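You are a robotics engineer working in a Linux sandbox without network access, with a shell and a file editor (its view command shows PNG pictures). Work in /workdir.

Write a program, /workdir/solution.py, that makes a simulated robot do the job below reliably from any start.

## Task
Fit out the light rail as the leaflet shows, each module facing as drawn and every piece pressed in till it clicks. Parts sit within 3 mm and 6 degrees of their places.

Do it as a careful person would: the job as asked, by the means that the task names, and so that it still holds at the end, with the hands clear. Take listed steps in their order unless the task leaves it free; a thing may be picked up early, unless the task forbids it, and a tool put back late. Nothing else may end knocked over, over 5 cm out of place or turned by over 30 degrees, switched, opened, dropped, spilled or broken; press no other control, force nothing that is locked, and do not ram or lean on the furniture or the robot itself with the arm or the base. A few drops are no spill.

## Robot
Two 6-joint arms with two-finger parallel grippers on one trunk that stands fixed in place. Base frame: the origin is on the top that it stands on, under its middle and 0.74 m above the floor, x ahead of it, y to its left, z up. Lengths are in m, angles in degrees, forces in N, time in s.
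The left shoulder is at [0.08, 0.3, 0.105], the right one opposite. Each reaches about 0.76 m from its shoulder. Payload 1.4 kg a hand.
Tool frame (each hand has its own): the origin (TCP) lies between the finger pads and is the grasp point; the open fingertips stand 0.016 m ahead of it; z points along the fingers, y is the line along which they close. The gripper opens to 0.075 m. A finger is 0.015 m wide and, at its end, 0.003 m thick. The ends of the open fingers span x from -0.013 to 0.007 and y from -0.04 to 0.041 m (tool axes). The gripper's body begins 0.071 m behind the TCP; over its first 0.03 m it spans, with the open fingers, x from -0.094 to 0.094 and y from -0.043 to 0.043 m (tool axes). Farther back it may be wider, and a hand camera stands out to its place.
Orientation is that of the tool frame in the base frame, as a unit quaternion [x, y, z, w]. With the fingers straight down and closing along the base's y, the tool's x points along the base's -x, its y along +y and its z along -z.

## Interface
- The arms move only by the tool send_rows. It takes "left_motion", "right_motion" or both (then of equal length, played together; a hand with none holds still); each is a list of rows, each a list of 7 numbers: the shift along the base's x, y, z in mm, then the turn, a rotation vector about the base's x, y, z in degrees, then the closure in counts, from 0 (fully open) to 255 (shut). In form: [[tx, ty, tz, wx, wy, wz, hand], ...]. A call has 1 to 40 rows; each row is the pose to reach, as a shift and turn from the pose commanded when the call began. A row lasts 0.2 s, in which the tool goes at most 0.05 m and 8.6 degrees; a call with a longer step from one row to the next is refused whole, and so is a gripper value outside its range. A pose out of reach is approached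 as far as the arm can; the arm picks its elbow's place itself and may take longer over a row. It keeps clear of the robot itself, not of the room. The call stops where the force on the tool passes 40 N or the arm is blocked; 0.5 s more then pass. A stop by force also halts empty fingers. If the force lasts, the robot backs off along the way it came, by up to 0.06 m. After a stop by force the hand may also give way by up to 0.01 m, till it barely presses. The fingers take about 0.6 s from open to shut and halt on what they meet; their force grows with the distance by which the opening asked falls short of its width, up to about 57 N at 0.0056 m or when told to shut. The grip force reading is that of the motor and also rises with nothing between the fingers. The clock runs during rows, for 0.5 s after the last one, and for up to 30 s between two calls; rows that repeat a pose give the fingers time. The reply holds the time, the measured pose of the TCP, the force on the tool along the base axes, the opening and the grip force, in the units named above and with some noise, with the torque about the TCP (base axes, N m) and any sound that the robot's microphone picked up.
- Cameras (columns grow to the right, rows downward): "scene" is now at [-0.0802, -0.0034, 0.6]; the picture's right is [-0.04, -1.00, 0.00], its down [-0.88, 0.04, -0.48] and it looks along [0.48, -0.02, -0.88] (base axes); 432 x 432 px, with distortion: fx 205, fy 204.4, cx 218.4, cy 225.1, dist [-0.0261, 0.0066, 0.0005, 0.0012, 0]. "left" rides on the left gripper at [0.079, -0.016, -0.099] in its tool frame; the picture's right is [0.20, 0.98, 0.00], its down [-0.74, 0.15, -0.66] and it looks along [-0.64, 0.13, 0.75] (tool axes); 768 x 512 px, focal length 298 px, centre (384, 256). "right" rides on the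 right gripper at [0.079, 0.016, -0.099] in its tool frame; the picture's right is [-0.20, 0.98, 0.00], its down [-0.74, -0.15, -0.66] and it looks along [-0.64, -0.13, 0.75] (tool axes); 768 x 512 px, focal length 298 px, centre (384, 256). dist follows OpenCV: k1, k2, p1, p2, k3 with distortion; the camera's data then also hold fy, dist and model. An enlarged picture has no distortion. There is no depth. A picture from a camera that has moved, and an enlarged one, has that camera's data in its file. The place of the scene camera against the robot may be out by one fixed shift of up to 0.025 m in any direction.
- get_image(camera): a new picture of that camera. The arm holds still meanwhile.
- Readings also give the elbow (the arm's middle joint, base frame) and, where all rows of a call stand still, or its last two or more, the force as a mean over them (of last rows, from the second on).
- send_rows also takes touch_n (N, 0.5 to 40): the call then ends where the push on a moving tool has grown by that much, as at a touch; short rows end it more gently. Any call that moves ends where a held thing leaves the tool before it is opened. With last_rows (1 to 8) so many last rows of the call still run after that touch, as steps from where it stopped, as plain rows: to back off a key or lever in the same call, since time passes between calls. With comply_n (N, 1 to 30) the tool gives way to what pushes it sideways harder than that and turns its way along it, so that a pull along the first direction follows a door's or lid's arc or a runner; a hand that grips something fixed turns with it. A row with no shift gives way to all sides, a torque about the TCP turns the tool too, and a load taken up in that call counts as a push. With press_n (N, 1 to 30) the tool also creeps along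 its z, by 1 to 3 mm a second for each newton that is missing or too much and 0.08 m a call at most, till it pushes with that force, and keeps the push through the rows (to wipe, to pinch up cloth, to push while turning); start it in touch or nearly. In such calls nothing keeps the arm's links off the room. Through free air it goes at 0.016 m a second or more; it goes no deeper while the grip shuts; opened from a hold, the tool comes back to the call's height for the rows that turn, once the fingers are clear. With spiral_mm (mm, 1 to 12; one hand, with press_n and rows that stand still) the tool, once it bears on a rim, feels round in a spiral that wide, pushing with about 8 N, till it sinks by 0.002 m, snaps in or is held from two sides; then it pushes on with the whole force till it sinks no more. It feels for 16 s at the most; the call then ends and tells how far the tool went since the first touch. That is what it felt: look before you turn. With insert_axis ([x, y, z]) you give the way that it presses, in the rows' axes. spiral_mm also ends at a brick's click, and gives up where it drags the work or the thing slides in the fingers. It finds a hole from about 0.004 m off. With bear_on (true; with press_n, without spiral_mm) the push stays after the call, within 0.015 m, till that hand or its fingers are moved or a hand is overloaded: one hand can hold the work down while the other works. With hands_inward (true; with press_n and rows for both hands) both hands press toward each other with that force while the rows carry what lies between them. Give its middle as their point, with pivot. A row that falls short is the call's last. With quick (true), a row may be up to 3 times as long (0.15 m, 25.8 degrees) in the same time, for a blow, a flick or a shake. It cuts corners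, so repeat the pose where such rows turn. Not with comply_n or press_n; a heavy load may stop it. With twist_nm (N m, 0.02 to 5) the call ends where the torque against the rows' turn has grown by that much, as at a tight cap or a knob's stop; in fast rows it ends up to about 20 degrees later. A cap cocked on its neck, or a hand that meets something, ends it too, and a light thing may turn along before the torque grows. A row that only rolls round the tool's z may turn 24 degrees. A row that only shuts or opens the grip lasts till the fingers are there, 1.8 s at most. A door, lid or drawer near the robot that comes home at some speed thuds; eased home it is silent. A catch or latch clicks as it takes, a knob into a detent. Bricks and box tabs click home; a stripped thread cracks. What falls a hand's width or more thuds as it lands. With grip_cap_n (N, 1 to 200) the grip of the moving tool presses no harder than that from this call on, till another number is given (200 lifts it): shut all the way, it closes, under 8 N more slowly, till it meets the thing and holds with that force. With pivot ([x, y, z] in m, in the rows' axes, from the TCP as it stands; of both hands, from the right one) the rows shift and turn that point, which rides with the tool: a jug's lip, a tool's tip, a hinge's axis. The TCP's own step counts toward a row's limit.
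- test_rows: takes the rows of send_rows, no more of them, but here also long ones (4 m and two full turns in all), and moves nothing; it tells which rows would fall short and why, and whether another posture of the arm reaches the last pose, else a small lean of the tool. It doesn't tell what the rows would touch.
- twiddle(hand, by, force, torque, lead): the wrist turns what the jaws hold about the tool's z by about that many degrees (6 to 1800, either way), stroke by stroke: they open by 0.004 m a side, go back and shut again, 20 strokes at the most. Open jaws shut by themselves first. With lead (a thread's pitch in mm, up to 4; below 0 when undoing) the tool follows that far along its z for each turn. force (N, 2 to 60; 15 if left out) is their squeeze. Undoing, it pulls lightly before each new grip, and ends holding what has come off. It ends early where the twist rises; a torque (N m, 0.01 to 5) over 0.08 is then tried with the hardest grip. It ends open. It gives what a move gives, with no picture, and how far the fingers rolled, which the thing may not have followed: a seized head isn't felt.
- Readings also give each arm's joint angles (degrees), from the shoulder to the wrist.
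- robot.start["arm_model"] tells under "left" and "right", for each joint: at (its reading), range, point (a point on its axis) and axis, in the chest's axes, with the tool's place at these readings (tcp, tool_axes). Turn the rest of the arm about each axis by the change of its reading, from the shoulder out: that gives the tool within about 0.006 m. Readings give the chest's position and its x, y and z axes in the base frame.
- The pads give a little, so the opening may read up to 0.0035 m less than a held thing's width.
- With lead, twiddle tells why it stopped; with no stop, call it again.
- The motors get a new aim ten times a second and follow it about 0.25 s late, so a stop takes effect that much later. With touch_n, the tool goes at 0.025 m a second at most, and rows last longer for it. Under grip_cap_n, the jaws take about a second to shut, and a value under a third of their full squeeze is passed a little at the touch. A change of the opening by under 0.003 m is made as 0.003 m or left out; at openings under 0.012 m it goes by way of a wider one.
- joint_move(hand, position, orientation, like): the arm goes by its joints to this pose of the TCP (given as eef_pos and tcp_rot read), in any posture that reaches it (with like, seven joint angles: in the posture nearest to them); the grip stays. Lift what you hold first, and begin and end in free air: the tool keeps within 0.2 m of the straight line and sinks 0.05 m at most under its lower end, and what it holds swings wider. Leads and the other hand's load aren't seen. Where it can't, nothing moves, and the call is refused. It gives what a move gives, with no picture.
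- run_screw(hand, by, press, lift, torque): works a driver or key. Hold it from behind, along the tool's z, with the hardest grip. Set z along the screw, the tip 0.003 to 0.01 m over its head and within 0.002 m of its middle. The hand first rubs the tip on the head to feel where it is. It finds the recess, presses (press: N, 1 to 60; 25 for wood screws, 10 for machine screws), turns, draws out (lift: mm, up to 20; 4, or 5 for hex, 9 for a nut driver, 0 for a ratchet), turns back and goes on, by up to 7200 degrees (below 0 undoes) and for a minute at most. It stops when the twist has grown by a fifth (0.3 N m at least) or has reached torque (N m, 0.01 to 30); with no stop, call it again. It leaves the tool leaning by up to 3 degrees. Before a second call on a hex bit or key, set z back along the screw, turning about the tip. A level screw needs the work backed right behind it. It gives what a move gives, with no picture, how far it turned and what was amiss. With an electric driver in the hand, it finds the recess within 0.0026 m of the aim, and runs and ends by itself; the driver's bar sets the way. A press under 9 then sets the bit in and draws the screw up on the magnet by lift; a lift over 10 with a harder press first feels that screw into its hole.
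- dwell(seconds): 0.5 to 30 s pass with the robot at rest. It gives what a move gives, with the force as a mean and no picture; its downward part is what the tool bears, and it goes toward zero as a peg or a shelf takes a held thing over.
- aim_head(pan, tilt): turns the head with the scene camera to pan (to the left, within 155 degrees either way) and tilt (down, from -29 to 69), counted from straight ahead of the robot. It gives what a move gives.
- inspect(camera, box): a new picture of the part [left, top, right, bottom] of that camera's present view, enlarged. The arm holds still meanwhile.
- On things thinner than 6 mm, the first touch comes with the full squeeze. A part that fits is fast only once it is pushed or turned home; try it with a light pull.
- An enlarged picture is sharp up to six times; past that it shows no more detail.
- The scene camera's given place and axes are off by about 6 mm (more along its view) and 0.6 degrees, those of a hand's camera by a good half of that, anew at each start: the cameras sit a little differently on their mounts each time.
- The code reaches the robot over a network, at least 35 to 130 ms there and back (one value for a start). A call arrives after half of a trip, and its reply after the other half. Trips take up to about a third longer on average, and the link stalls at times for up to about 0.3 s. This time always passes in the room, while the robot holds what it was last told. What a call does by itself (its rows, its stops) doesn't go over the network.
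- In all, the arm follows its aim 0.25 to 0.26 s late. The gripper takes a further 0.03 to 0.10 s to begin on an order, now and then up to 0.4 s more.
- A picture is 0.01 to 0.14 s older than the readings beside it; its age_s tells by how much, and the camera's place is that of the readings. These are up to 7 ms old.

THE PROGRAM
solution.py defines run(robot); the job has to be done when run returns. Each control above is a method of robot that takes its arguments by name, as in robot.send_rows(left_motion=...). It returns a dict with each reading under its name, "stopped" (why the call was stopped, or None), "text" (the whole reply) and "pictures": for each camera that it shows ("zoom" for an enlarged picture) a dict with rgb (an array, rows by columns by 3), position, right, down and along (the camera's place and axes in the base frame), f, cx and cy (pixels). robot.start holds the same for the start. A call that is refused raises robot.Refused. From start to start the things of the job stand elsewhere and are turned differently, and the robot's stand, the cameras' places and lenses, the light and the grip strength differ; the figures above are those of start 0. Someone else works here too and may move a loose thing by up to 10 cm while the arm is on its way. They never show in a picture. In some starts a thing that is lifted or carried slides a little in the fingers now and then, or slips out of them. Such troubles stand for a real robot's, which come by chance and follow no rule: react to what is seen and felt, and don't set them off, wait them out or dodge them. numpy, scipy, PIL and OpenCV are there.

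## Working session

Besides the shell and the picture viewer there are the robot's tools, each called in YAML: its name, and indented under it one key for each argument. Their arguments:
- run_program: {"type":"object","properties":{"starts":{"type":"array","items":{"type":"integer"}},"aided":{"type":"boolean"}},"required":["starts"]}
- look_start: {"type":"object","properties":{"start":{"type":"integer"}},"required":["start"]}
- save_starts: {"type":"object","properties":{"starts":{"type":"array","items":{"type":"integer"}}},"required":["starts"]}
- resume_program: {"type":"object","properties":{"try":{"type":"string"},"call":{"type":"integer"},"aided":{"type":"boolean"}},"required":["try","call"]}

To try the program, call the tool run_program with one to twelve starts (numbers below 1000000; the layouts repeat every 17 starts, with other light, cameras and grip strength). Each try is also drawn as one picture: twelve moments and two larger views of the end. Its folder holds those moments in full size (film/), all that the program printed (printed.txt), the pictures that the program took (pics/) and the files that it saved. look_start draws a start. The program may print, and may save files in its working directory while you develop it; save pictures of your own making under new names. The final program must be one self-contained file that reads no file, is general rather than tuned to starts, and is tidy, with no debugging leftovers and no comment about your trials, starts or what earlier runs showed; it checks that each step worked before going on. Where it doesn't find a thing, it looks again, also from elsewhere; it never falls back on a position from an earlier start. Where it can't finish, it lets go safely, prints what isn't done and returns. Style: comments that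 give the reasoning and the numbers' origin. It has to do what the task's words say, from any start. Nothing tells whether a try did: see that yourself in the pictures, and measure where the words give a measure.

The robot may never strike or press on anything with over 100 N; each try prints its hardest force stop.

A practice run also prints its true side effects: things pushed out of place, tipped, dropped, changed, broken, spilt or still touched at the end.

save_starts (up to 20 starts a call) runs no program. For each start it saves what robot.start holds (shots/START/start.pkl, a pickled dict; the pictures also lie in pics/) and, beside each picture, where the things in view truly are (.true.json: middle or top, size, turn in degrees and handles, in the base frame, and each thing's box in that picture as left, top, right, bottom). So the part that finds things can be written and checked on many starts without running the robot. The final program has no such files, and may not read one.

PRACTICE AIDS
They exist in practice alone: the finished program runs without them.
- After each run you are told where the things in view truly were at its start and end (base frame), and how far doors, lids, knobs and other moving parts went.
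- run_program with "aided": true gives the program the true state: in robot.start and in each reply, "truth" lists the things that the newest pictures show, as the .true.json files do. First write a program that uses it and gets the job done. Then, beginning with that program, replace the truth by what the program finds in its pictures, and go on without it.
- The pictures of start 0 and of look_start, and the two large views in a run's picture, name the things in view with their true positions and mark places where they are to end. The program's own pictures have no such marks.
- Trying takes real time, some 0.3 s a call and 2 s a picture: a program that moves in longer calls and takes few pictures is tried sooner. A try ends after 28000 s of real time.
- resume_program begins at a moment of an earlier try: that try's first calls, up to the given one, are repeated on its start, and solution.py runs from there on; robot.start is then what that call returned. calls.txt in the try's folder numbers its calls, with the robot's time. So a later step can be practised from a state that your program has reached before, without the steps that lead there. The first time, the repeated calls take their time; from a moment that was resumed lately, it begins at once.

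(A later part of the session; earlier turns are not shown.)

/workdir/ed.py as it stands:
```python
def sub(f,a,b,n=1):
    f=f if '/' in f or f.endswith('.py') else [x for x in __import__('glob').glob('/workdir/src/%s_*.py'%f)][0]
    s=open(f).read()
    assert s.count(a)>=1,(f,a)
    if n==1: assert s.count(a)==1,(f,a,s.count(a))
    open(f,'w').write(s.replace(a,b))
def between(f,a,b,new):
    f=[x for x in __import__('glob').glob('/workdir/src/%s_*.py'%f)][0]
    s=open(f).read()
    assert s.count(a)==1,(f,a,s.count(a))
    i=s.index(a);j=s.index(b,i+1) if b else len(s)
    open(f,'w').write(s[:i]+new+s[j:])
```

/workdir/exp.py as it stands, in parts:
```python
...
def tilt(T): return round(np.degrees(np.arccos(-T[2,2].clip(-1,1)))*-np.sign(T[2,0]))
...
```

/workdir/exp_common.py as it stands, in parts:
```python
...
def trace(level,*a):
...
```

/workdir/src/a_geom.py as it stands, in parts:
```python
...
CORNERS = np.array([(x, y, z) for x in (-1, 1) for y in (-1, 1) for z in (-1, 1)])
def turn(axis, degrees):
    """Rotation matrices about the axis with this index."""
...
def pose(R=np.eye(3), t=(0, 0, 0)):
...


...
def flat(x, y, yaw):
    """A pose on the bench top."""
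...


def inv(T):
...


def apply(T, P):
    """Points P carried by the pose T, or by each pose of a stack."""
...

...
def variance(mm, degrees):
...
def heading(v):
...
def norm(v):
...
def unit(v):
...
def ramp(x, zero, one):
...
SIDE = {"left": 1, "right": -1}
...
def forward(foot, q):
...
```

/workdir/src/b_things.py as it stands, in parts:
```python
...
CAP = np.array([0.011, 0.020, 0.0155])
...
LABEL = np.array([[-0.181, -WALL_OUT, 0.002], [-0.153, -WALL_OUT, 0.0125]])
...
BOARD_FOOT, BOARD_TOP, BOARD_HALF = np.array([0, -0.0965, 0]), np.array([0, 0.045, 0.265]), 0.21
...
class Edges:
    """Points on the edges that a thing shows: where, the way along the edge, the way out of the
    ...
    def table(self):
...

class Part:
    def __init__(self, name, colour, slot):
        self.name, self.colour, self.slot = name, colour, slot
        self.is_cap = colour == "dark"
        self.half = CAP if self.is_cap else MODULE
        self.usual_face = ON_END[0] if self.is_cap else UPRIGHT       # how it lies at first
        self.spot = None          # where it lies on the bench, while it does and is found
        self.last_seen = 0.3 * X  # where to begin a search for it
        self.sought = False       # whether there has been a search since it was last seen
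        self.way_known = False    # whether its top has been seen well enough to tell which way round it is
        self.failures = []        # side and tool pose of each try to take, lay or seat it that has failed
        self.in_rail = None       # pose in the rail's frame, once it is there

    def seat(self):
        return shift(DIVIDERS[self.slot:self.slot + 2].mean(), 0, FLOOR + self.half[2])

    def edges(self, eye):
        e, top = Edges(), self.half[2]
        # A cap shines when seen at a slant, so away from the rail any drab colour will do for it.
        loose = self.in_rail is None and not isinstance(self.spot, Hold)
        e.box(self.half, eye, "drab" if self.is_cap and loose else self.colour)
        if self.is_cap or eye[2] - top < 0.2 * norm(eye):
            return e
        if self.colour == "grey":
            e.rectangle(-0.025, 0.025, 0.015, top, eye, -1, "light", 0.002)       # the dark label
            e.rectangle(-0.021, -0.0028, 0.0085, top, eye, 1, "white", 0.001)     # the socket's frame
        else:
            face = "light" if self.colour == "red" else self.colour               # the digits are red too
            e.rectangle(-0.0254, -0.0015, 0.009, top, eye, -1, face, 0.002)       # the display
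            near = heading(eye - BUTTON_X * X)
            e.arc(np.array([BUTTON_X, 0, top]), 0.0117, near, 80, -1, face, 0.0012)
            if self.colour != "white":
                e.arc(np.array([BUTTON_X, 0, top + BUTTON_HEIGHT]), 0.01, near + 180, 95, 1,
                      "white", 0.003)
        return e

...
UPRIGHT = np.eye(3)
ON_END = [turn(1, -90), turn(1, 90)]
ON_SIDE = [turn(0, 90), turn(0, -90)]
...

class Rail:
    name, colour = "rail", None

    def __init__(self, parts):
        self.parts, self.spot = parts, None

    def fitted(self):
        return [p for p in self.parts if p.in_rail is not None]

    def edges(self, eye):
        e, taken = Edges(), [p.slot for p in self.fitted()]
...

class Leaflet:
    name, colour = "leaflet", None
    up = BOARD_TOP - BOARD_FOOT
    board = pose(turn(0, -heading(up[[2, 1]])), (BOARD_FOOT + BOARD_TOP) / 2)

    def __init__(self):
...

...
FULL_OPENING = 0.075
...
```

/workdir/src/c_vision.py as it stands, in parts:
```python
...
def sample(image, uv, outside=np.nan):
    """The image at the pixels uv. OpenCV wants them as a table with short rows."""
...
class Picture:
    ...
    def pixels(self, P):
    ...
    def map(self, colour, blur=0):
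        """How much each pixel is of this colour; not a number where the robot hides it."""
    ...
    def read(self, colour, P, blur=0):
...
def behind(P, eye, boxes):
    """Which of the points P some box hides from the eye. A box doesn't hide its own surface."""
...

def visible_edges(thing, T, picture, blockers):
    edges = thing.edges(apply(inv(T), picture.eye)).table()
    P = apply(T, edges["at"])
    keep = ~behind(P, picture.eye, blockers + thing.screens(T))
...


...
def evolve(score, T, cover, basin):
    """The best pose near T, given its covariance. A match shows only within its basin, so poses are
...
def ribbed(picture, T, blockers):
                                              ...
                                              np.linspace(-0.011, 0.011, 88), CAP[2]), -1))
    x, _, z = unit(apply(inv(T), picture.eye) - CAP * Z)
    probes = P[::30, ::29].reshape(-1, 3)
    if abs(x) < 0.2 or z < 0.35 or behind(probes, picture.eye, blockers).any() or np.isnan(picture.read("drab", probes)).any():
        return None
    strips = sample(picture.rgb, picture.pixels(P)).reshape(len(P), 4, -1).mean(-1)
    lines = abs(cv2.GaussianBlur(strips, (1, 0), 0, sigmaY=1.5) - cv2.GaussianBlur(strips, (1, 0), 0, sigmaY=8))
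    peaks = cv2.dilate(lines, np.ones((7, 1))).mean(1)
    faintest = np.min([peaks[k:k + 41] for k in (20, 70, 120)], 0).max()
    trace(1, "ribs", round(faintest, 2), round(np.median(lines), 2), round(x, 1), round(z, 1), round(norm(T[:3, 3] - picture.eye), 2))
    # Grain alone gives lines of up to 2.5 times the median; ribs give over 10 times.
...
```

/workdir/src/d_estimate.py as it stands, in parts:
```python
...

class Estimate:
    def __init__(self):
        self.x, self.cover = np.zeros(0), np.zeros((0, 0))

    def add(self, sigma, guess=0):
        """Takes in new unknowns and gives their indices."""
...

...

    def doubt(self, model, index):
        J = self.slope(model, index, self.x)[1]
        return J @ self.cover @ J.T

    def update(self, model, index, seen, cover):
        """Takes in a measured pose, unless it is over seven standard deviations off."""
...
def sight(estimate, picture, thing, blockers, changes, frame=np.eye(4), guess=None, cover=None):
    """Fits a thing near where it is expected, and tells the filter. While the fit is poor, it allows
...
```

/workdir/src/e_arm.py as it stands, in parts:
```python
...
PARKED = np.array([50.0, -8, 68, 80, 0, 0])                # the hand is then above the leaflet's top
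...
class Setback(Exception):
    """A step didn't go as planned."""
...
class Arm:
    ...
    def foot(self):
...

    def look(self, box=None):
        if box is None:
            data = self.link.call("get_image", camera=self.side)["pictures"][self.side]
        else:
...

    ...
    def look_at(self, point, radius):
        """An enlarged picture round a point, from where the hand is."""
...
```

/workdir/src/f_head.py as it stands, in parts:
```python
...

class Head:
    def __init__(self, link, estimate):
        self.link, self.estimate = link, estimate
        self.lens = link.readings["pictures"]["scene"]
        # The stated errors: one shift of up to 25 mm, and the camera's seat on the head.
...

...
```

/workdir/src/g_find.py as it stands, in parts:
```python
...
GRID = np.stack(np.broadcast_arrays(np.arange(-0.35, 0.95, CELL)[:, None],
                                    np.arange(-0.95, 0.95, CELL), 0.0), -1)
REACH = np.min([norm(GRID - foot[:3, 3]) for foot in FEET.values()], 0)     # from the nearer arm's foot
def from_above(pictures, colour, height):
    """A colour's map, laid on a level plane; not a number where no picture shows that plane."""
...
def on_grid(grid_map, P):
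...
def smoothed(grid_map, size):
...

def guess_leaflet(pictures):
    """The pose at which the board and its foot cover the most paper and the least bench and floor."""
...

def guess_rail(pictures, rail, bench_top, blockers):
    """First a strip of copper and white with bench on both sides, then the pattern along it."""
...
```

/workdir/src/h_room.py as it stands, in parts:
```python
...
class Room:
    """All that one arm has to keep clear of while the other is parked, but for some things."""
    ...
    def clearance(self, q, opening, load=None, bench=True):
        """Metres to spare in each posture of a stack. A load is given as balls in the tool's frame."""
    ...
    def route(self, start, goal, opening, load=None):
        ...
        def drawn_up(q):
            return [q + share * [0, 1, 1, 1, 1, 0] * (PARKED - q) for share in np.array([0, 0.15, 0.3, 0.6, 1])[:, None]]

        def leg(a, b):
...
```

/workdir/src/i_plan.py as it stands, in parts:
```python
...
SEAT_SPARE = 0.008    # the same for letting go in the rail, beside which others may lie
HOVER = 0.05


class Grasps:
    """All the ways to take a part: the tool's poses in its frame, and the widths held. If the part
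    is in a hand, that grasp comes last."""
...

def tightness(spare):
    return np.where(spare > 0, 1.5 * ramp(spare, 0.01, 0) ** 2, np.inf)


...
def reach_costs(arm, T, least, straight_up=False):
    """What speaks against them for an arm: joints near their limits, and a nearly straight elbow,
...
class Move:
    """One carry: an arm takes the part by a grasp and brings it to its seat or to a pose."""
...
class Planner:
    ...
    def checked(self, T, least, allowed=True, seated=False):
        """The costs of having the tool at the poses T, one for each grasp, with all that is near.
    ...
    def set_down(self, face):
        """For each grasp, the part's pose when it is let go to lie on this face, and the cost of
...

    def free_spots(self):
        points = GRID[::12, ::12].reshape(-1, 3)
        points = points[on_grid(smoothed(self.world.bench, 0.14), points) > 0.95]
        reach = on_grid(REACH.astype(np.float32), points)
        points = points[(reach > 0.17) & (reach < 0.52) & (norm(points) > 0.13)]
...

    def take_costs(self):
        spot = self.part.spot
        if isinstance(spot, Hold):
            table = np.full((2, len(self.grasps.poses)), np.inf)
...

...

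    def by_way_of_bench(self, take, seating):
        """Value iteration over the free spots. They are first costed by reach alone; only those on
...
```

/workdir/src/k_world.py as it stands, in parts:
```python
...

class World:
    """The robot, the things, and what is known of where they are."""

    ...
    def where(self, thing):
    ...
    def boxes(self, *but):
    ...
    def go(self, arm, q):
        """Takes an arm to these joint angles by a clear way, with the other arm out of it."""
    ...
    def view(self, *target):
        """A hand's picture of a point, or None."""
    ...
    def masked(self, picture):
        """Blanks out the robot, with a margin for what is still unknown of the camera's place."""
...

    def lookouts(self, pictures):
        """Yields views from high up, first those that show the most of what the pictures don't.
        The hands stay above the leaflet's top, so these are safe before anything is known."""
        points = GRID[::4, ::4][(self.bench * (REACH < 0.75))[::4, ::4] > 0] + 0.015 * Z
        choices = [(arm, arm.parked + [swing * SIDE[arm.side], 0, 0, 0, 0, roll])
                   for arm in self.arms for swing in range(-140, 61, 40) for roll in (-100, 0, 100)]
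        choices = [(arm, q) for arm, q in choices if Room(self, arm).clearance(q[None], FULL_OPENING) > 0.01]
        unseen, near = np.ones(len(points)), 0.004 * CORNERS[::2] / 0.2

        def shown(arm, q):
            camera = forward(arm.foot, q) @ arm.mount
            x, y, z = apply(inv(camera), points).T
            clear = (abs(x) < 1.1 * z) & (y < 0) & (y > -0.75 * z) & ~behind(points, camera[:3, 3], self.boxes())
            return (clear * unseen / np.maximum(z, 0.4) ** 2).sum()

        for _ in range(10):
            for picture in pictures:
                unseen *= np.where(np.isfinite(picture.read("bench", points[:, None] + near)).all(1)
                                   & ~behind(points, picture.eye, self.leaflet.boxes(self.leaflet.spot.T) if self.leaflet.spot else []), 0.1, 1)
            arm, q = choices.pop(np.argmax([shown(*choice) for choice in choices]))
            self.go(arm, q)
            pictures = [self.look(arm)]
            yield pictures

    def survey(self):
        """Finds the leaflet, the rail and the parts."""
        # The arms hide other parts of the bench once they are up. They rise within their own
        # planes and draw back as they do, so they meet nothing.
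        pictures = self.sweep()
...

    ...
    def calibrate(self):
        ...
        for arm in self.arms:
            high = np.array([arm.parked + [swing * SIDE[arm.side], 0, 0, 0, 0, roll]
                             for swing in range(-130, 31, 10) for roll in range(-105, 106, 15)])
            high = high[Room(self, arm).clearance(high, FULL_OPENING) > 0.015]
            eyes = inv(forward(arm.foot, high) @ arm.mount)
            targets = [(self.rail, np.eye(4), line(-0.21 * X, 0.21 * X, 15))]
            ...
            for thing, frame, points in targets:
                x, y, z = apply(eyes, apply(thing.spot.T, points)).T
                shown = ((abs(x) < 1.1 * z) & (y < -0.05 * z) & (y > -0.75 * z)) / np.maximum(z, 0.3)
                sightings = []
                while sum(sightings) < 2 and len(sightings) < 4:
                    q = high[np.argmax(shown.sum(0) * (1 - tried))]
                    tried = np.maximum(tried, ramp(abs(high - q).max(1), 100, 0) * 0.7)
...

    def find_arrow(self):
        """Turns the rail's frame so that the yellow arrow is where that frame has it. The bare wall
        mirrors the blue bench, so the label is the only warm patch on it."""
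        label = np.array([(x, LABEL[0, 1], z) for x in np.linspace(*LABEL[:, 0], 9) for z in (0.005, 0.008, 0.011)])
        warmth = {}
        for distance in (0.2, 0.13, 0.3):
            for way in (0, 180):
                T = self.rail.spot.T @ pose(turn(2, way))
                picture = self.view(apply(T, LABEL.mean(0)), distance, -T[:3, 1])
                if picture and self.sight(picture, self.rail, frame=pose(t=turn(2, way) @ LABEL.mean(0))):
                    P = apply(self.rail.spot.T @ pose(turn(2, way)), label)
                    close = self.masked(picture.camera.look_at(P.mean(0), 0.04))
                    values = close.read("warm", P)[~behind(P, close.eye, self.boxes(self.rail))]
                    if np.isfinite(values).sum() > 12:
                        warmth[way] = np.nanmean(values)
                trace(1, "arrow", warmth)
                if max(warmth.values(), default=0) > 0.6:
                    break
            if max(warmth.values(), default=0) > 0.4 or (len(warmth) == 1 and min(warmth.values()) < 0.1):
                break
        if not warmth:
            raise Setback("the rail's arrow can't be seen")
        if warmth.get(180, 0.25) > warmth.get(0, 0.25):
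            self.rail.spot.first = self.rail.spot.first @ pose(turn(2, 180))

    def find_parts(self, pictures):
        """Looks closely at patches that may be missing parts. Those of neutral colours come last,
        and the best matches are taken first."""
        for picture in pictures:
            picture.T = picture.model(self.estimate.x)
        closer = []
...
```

```bash
cd /workdir && cp -r src bak/src_r042 && cat > /tmp/e6.py <<'EOF'
exec(open('/workdir/ed.py').read())
# ---- things
sub('b','''class Part:
    def __init__''','''class Part:
    """A module or an end cap."""

    def __init__''')
sub('b','''        self.failures = []        # side and tool pose of each try to take, lay or seat it that has failed
''','''        self.failures = []        # side and tool pose of each vain try to take, lay or seat it
''')
sub('b','''    def seat(self):
''','''    def seat(self):
        """Its place in the rail's frame."""
''')
sub('b','''    def edges(self, eye):
        e, top = Edges(), self.half[2]
''','''    def edges(self, eye):
        """What shows of it from a point in its own frame. At under 12 degrees, its top doesn't."""
        e, top = Edges(), self.half[2]
''')
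sub('b','''class Rail:
    name''','''class Rail:
    """The rail, with the parts that are in it so far."""
    name''')
sub('b','''class Leaflet:
    name''','''class Leaflet:
    """The leaflet on its stand, which the arms have to keep clear of."""
    name''')
# ---- vision
sub('c','''def visible_edges(thing, T, picture, blockers):
''','''def visible_edges(thing, T, picture, blockers):
    """The table of a thing's edges at the pose T, but for those that these boxes or it itself hide."""
''')
sub('c','''    x, _, z = unit(apply(inv(T), picture.eye) - CAP * Z)
    probes = P[::30, ::29].reshape(-1, 3)
    if abs(x) < 0.2 or z < 0.35 or behind(probes, picture.eye, blockers).any() or np.isnan(picture.read("drab", probes)).any():
        return None
    strips = sample(picture.rgb, picture.pixels(P)).reshape(len(P), 4, -1).mean(-1)
    lines = abs(cv2.GaussianBlur(strips, (1, 0), 0, sigmaY=1.5) - cv2.GaussianBlur(strips, (1, 0), 0, sigmaY=8))
''','''    x, _, z = unit(apply(inv(T), picture.eye) - CAP * Z)
    probes = P[::30, ::29].reshape(-1, 3)
    hidden = behind(probes, picture.eye, blockers) | np.isnan(picture.read("drab", probes))
    if abs(x) < 0.2 or z < 0.35 or hidden.any():
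        return None
    strips = sample(picture.rgb, picture.pixels(P)).reshape(len(P), 4, -1).mean(-1)
    sharp, soft = (cv2.GaussianBlur(strips, (1, 0), 0, sigmaY=sigma) for sigma in (1.5, 8))
    lines = abs(sharp - soft)
''')
sub('d','''class Estimate:
''','''class Estimate:
    """The filter: all unknowns x, and their covariance."""

''')
sub('d','''    def doubt(self, model, index):
''','''    def doubt(self, model, index):
        """The covariance of a model's pose."""
''')
sub('f','''class Head:
''','''class Head:
    """The scene camera on its pan and tilt."""

''')
sub('e','''    def look(self, box=None):
''','''    def look(self, box=None):
        """A picture of the hand's camera, whose pose is a function of the filter's unknowns."""
''')
# ---- finding
between('g','def guess_leaflet(pictures):','def guess_rail(','''def paper_rays(pictures):
    """For each picture: its eye, some rays, and their worth, which is 1 for paper and -1 for bench
    or floor. The floor is a yellower white than the paper, and there is more of it."""
    draw, views, tints = np.random.default_rng(0), [], []
    for picture in pictures:
        uv = draw.uniform(1, len(picture.rgb) - 2, (2500, 2))
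        rays = np.c_[(uv - picture.centre) / picture.f, np.ones(len(uv))] @ picture.T[:3, :3].T
        (r, g, b), bench = sample(picture.rgb, uv).T, sample(picture.map("bench"), uv)
        tint, bright = b / (r + 5), (np.minimum(r, g) > 80) & (g > 0.8 * r)
        views.append((picture.eye, rays, bench, tint, bright))
        tints.append(tint[bright & (bench < 0.1)])
    floor = np.nanmedian(np.concatenate(tints))
    for eye, rays, bench, tint, bright in views:
        worth = np.nan_to_num(bright * (1 - bench) * (2 * ramp(tint / floor, 1.08, 1.2) - 1) - bench)
        telling = abs(worth) > 0.3
        yield eye[None].astype(np.float32), rays[telling].astype(np.float32), worth[telling]


def guess_leaflet(pictures):
    """The pose at which the board and its foot cover the most paper and the least bench and floor."""
    views = list(paper_rays(pictures))
    sheets = (Leaflet.board @ pose(turn(0, 90)), norm(Leaflet.up) / 2), (np.eye(4), -BOARD_FOOT[1])

    def score(poses, step=1):
        total = 0
        for eye, rays, worth in views:
            hit = False
            for sheet, half in sheets:
                T = inv(poses @ sheet).astype(np.float32)
                start, way = apply(T, eye), T[:, :3, :3] @ rays[::step].T
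                far = -start[..., 2] / (way[:, 2] + 1e-9)
                hit = hit | ((far > 0) & (abs(start[..., 0] + far * way[:, 0]) < BOARD_HALF)
                             & (abs(start[..., 1] + far * way[:, 1]) < half))
            total += step * (hit @ worth[::step])
        return total

    spots = GRID[::9, ::9].reshape(-1, 3)
    spots = spots[on_grid(smoothed(from_above(pictures, "bench", 0), 0.5), spots) > 0.05]
    seeds = [flat(spots[:, 0], spots[:, 1], yaw) for yaw in range(0, 360, 15)]
    seeds = np.array([poses[np.argmax(score(poses, 6))] for poses in seeds])
    cover, basin = variance([25, 25, 6], [0.01, 0.01, 7]), variance(60, 25)
    found = np.array([evolve(lambda poses, _: score(poses, 2) / 4, T, cover, basin)
                      for T in seeds[np.argsort(-score(seeds, 6))[:8]]])
    scores = score(found)
    trace(2, "leaflet", [(round(s), round(heading(T[:3, 0]))) for s, T in zip(scores, found)])
    return found[np.argmax(scores)] if scores.max() > 40 else None


''')
# ---- room
sub('h','''            return [q + share * [0, 1, 1, 1, 1, 0] * (PARKED - q) for share in np.array([0, 0.15, 0.3, 0.6, 1])[:, None]]
''','''            return q + np.outer([0, 0.15, 0.3, 0.6, 1], [0, 1, 1, 1, 1, 0] * (PARKED - q))
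''')
# ---- planner
between('i','    def by_way_of_bench(self',None,'''    def stations(self):
        """All the ways to put the part down, and for each the costs of doing so and of taking it up
        again, by reach alone. Nothing is laid on its top, which would press a module's button."""
        grasps, points, up = self.grasps, self.free_spots(), self.part.spot.T[2, :3]
        faces = [UPRIGHT] + [face for face in (*ON_END, *ON_SIDE) if face[2] @ up > 0.4 or up[2] < -0.4]
        spots = flat(points[:, :1], points[:, 1:2], np.arange(0, 360, 30)).reshape(-1, 1, 4, 4)
        stations, puts, takes = [], [], []
        for face in faces:
            leaning, costs, leans = self.set_down(face)
            stations += [(spot[0], leaning, leans) for spot in spots]
            put = np.full((len(spots), 2, len(costs)), np.inf, np.float32)
            k = np.flatnonzero(costs < np.inf)
            for a, room in enumerate(self.rooms):
                near = np.flatnonzero(norm(spots[:, 0, :3, 3] - room.foot[:3, 3]) < 0.58)
                tools = spots[near] @ (leaning @ grasps.poses)[k]
                put[near[:, None], a, k] = costs[k] + reach_costs(room.arm, tools, 7)
            puts.append(put + STOP_COST + UNCHECKED_COST)
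            takes.append(put + np.where(leans == 0, grasps.costs + UNCHECKED_COST, np.inf))
        return stations, np.vstack(puts), np.vstack(takes)

    def by_way_of_bench(self, take, seating):
        """Value iteration over the stations, for up to four stops. Only the stations on the best way
        are checked against what is near, until that way holds up."""
        (stations, puts, takes), grasps, verified = self.stations(), self.grasps, set()
        columns = np.flatnonzero((takes < np.inf).any(0) | (take < np.inf))
        puts, takes = (table.reshape(len(stations), take.size)[:, columns] for table in (puts, takes))
        take, seating = take.ravel()[columns], seating.ravel()[columns]
        for _ in range(150 if puts.size else 0):
            holding, lying = [seating], []          # the costs still to come, by the number of stops
            for _ in range(4):
                lying.append((takes + holding[-1]).min(1))
                holding.append((puts + lying[-1][:, None]).min(0))
                if min((take + costs).min() for costs in holding[1:]) < 3 * len(holding):
                    break
            stops = 1 + np.argmin([(take + costs).min() for costs in holding[1:]])
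            first = g = np.argmin(take + holding[stops])
            cost, way = take[g] + holding[stops][g], []
            if cost == np.inf:
                return None
            for n in reversed(range(stops)):
                way.append(np.argmin(puts[:, g] + lying[n]))
                g = np.argmin(takes[way[-1]] + holding[n])
            if verified.issuperset(way):
                spot, leaning, _ = stations[way[0]]
                trace(2, "way", stops, len(verified), round(cost, 1))
                return Move(self, columns[first], spot @ leaning[columns[first] % len(leaning)], False, cost)
            for s in set(way) - verified:
                spot, leaning, leans = stations[s]
                put = self.checked(spot @ leaning @ grasps.poses, 7, leans < np.inf) + leans
                puts[s] = put.ravel()[columns] + STOP_COST
                takes[s] = (put + np.where(leans == 0, grasps.costs, np.inf)).ravel()[columns]
                verified.add(s)
        return None
''')
sub('i','''HOVER = 0.05
''','''HOVER = 0.05
# Costs are risks, on a scale where tilting the hand by a radian, or a joint at its limit, counts 1.
STOP_COST = 2         # of putting the part down once more
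UNCHECKED_COST = 0.3  # what the things near a spot usually add, till they have been checked
''')
sub('i','''def tightness(spare):
''','''def tightness(spare):
    """The cost of having so little room."""
''')
sub('i','''    def free_spots(self):
''','''    def free_spots(self):
        """Points of the bench, 6 cm apart, that are well within reach and have room for the part."""
''')
sub('i','''    def take_costs(self):
''','''    def take_costs(self):
        """Nothing is left to choose for a part that is in a hand."""
''')
# ---- world
between('k','    def lookouts(self','    def survey(self','''    def lookouts(self, pictures):
        """Yields views from high up, first those that show the most of what the pictures don't.
        The hands stay above the leaflet's top, so these are safe before anything is known."""
        points = GRID[::4, ::4][(self.bench * (REACH < 0.75))[::4, ::4] > 0] + 0.015 * Z
        choices = [(arm, q) for arm in self.arms for q in self.high_postures(arm, range(-140, 61, 40), (-100, 0, 100))]
        wanted = np.ones(len(points))

        def gain(arm, q):
            camera = forward(arm.foot, q) @ arm.mount
            clear = ~behind(points, camera[:3, 3], self.boxes())
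            return (wanted * clear * view_quality(apply(inv(camera), points))).sum()

        for _ in range(min(len(choices), 10)):
            board = self.leaflet.boxes(self.leaflet.spot.T) if self.leaflet.spot else []
            for picture in pictures:
                shown = np.isfinite(picture.read("bench", points[:, None] + 0.02 * CORNERS[::2])).all(1)
                wanted[shown & ~behind(points, picture.eye, board)] *= 0.1
            arm, q = choices.pop(np.argmax([gain(*choice) for choice in choices]))
            self.go(arm, q)
            pictures = [self.look(arm)]
            yield pictures

    def high_postures(self, arm, swings, rolls):
        """The parked posture, swung and rolled by these angles, where there is room for that."""
        q = np.array([arm.parked + [swing * SIDE[arm.side], 0, 0, 0, 0, roll] for swing in swings for roll in rolls])
        return q[Room(self, arm).clearance(q, FULL_OPENING) > 0.015]

''')
sub('k','''class World:
''','''def view_quality(P):
    """For points in a hand camera's frame: more the nearer they are, and nothing unless they are in
    the upper half of its picture. The fingers fill the lower half."""
    x, y, z = np.moveaxis(P, -1, 0)
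    return ((abs(x) < 1.1 * z) & (y < -0.05 * z) & (y > -0.75 * z)) / np.maximum(z, 0.3)


class World:
''')
sub('k','''            high = np.array([arm.parked + [swing * SIDE[arm.side], 0, 0, 0, 0, roll]
                             for swing in range(-130, 31, 10) for roll in range(-105, 106, 15)])
            high = high[Room(self, arm).clearance(high, FULL_OPENING) > 0.015]
''','''            high = self.high_postures(arm, range(-130, 31, 10), range(-105, 106, 15))
''')
sub('k','''                x, y, z = apply(eyes, apply(thing.spot.T, points)).T
                shown = ((abs(x) < 1.1 * z) & (y < -0.05 * z) & (y > -0.75 * z)) / np.maximum(z, 0.3)
                sightings = []
''','''                shown, sightings = view_quality(apply(eyes, apply(thing.spot.T, points))).sum(1), []
''')
sub('k','np.argmax(shown.sum(0) * (1 - tried))','np.argmax(shown * (1 - tried))')
between('k','    def find_arrow(self):','    def find_parts(self','''    def find_arrow(self):
        """Turns the rail's frame so that the yellow arrow is where that frame has it. It is on one
        of two places, and is sought till it is seen, or else is on the one that isn't seen bare."""
        warmth = {}
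        for distance, way in itertools.product((0.2, 0.13, 0.3), (0, 180)):
            value = self.wall_warmth(pose(turn(2, way)), distance)
            warmth.update({} if value is None else {way: value})
            trace(1, "arrow", warmth)
            values = sorted(warmth.values())
            if values and (values[-1] > 0.6 or way and (values[-1] > 0.4 or values[-1] < 0.1 and len(values) == 1)):
                break
        if not warmth:
            raise Setback("the rail's arrow can't be seen")
        if warmth.get(180, 0.25) > warmth.get(0, 0.25):
            self.rail.spot.first = self.rail.spot.first @ pose(turn(2, 180))

    def wall_warmth(self, way, distance):
        """How warm the wall's colour is where the label would be with the rail turned this way: near
        1 for the label, and near 0 for the bare wall, which mirrors the bench. None if it isn't seen."""
        middle = way @ pose(t=LABEL.mean(0))
        T = self.rail.spot.T @ middle
        picture = self.view(T[:3, 3], distance, -T[:3, 1])
        if not picture or not self.sight(picture, self.rail, frame=pose(t=middle[:3, 3])):
            return None
        P = apply(self.rail.spot.T @ middle, np.mgrid[-4:5, :1, -1:2].reshape(3, -1).T * [0.0035, 0, 0.003])
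        close = self.masked(picture.camera.look_at(P.mean(0), 0.04))
        values = close.read("warm", P)[~behind(P, close.eye, self.boxes(self.rail))]
        return np.nanmean(values) if np.isfinite(values).sum() > 12 else None

''')
EOF
python /tmp/e6.py; grep -h "^arrow" runs/04[12]*/log.txt runs/03[489]*/log.txt | sed 's/np.float32//g' | cut -c7- | tr '\n' ' '
```

```text
{0: (0.73020583)} {0: (0.868938)} {0: (0.0017170465)} {0: (0.0017170465), 180: (0.7513537)} {0: (0.008854977)} {0: (0.008854977), 180: (0.7612189)} {0: (0.0019163495)} {0: (0.0019163495), 180: (0.8077863)} {0: (0.14592792)} {0: (0.14592792), 180: (0.7593669)} {0: (0.0)} {0: (0.0), 180: (0.7543732)} {0: (0.011007397)} {0: (0.011007397), 180: (0.81691176)} {0: (0.0)} {0: (0.0)} {0: (0.037228376)} {0: (0.037228376), 180: (0.81333756)} {0: (0.74091405)} {0: (0.87959045)} {0: (0.0)} {0: (0.0), 180: (0.81372124)} {0: (0.064713694)} {0: (0.064713694), 180: (0.780608)} {0: (0.12622844)} {0: (0.12622844), 180: (0.79092634)} {0: (0.0)} {0: (0.0), 180: (0.7116775)} {0: (0.00061932957)} {0: (0.00061932957), 180: (0.78351563)} {0: (0.81422114)} {} {} {0: (0.055499174)} {0: (0.055499174)} {0: (0.0)} {0: (0.0), 180: (0.8066792)} {0: (0.0)} {0: (0.0)} 
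```

```bash
cd /workdir && ls src && wc -l src/* && cat build.sh && cat final.py
```

```text
a_geom.py
b_things.py
c_vision.py
d_estimate.py
e_arm.py
f_head.py
g_find.py
h_room.py
header.txt
i_plan.py
k_world.py
l_job.py
   151 src/a_geom.py
   301 src/b_things.py
   286 src/c_vision.py
   135 src/d_estimate.py
   249 src/e_arm.py
    41 src/f_head.py
   189 src/g_find.py
    83 src/h_room.py
    14 src/header.txt
   224 src/i_plan.py
   394 src/k_world.py
   253 src/l_job.py
  2320 total
#!/bin/sh
# dev build
cd /workdir; cat src/[a-z]_*.py exp_common.py exp.py > solution.py; python -c "import ast;ast.parse(open('solution.py').read())"
# builds the final file: header + sources without traces
import glob,re,ast
s=open('/workdir/src/header.txt').read()
for f in sorted(glob.glob('/workdir/src/[a-z]_*.py')):
    t=''.join(l for l in open(f) if not l.lstrip().startswith('trace(') and '#DEV' not in l)
    s=s.rstrip('\n')+('\n\n' if f.endswith('a_geom.py') else '\n\n\n')+t.strip('\n')+'\n'
s=re.sub(r'\n{4,}','\n\n\n',s);ast.parse(s);assert 'trace' not in s
open('/workdir/solution.py','w').write(s)
print(len(s.split('\n')),'lines; over 120:',[i+1 for i,l in enumerate(s.split('\n')) if len(l)>120])
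```

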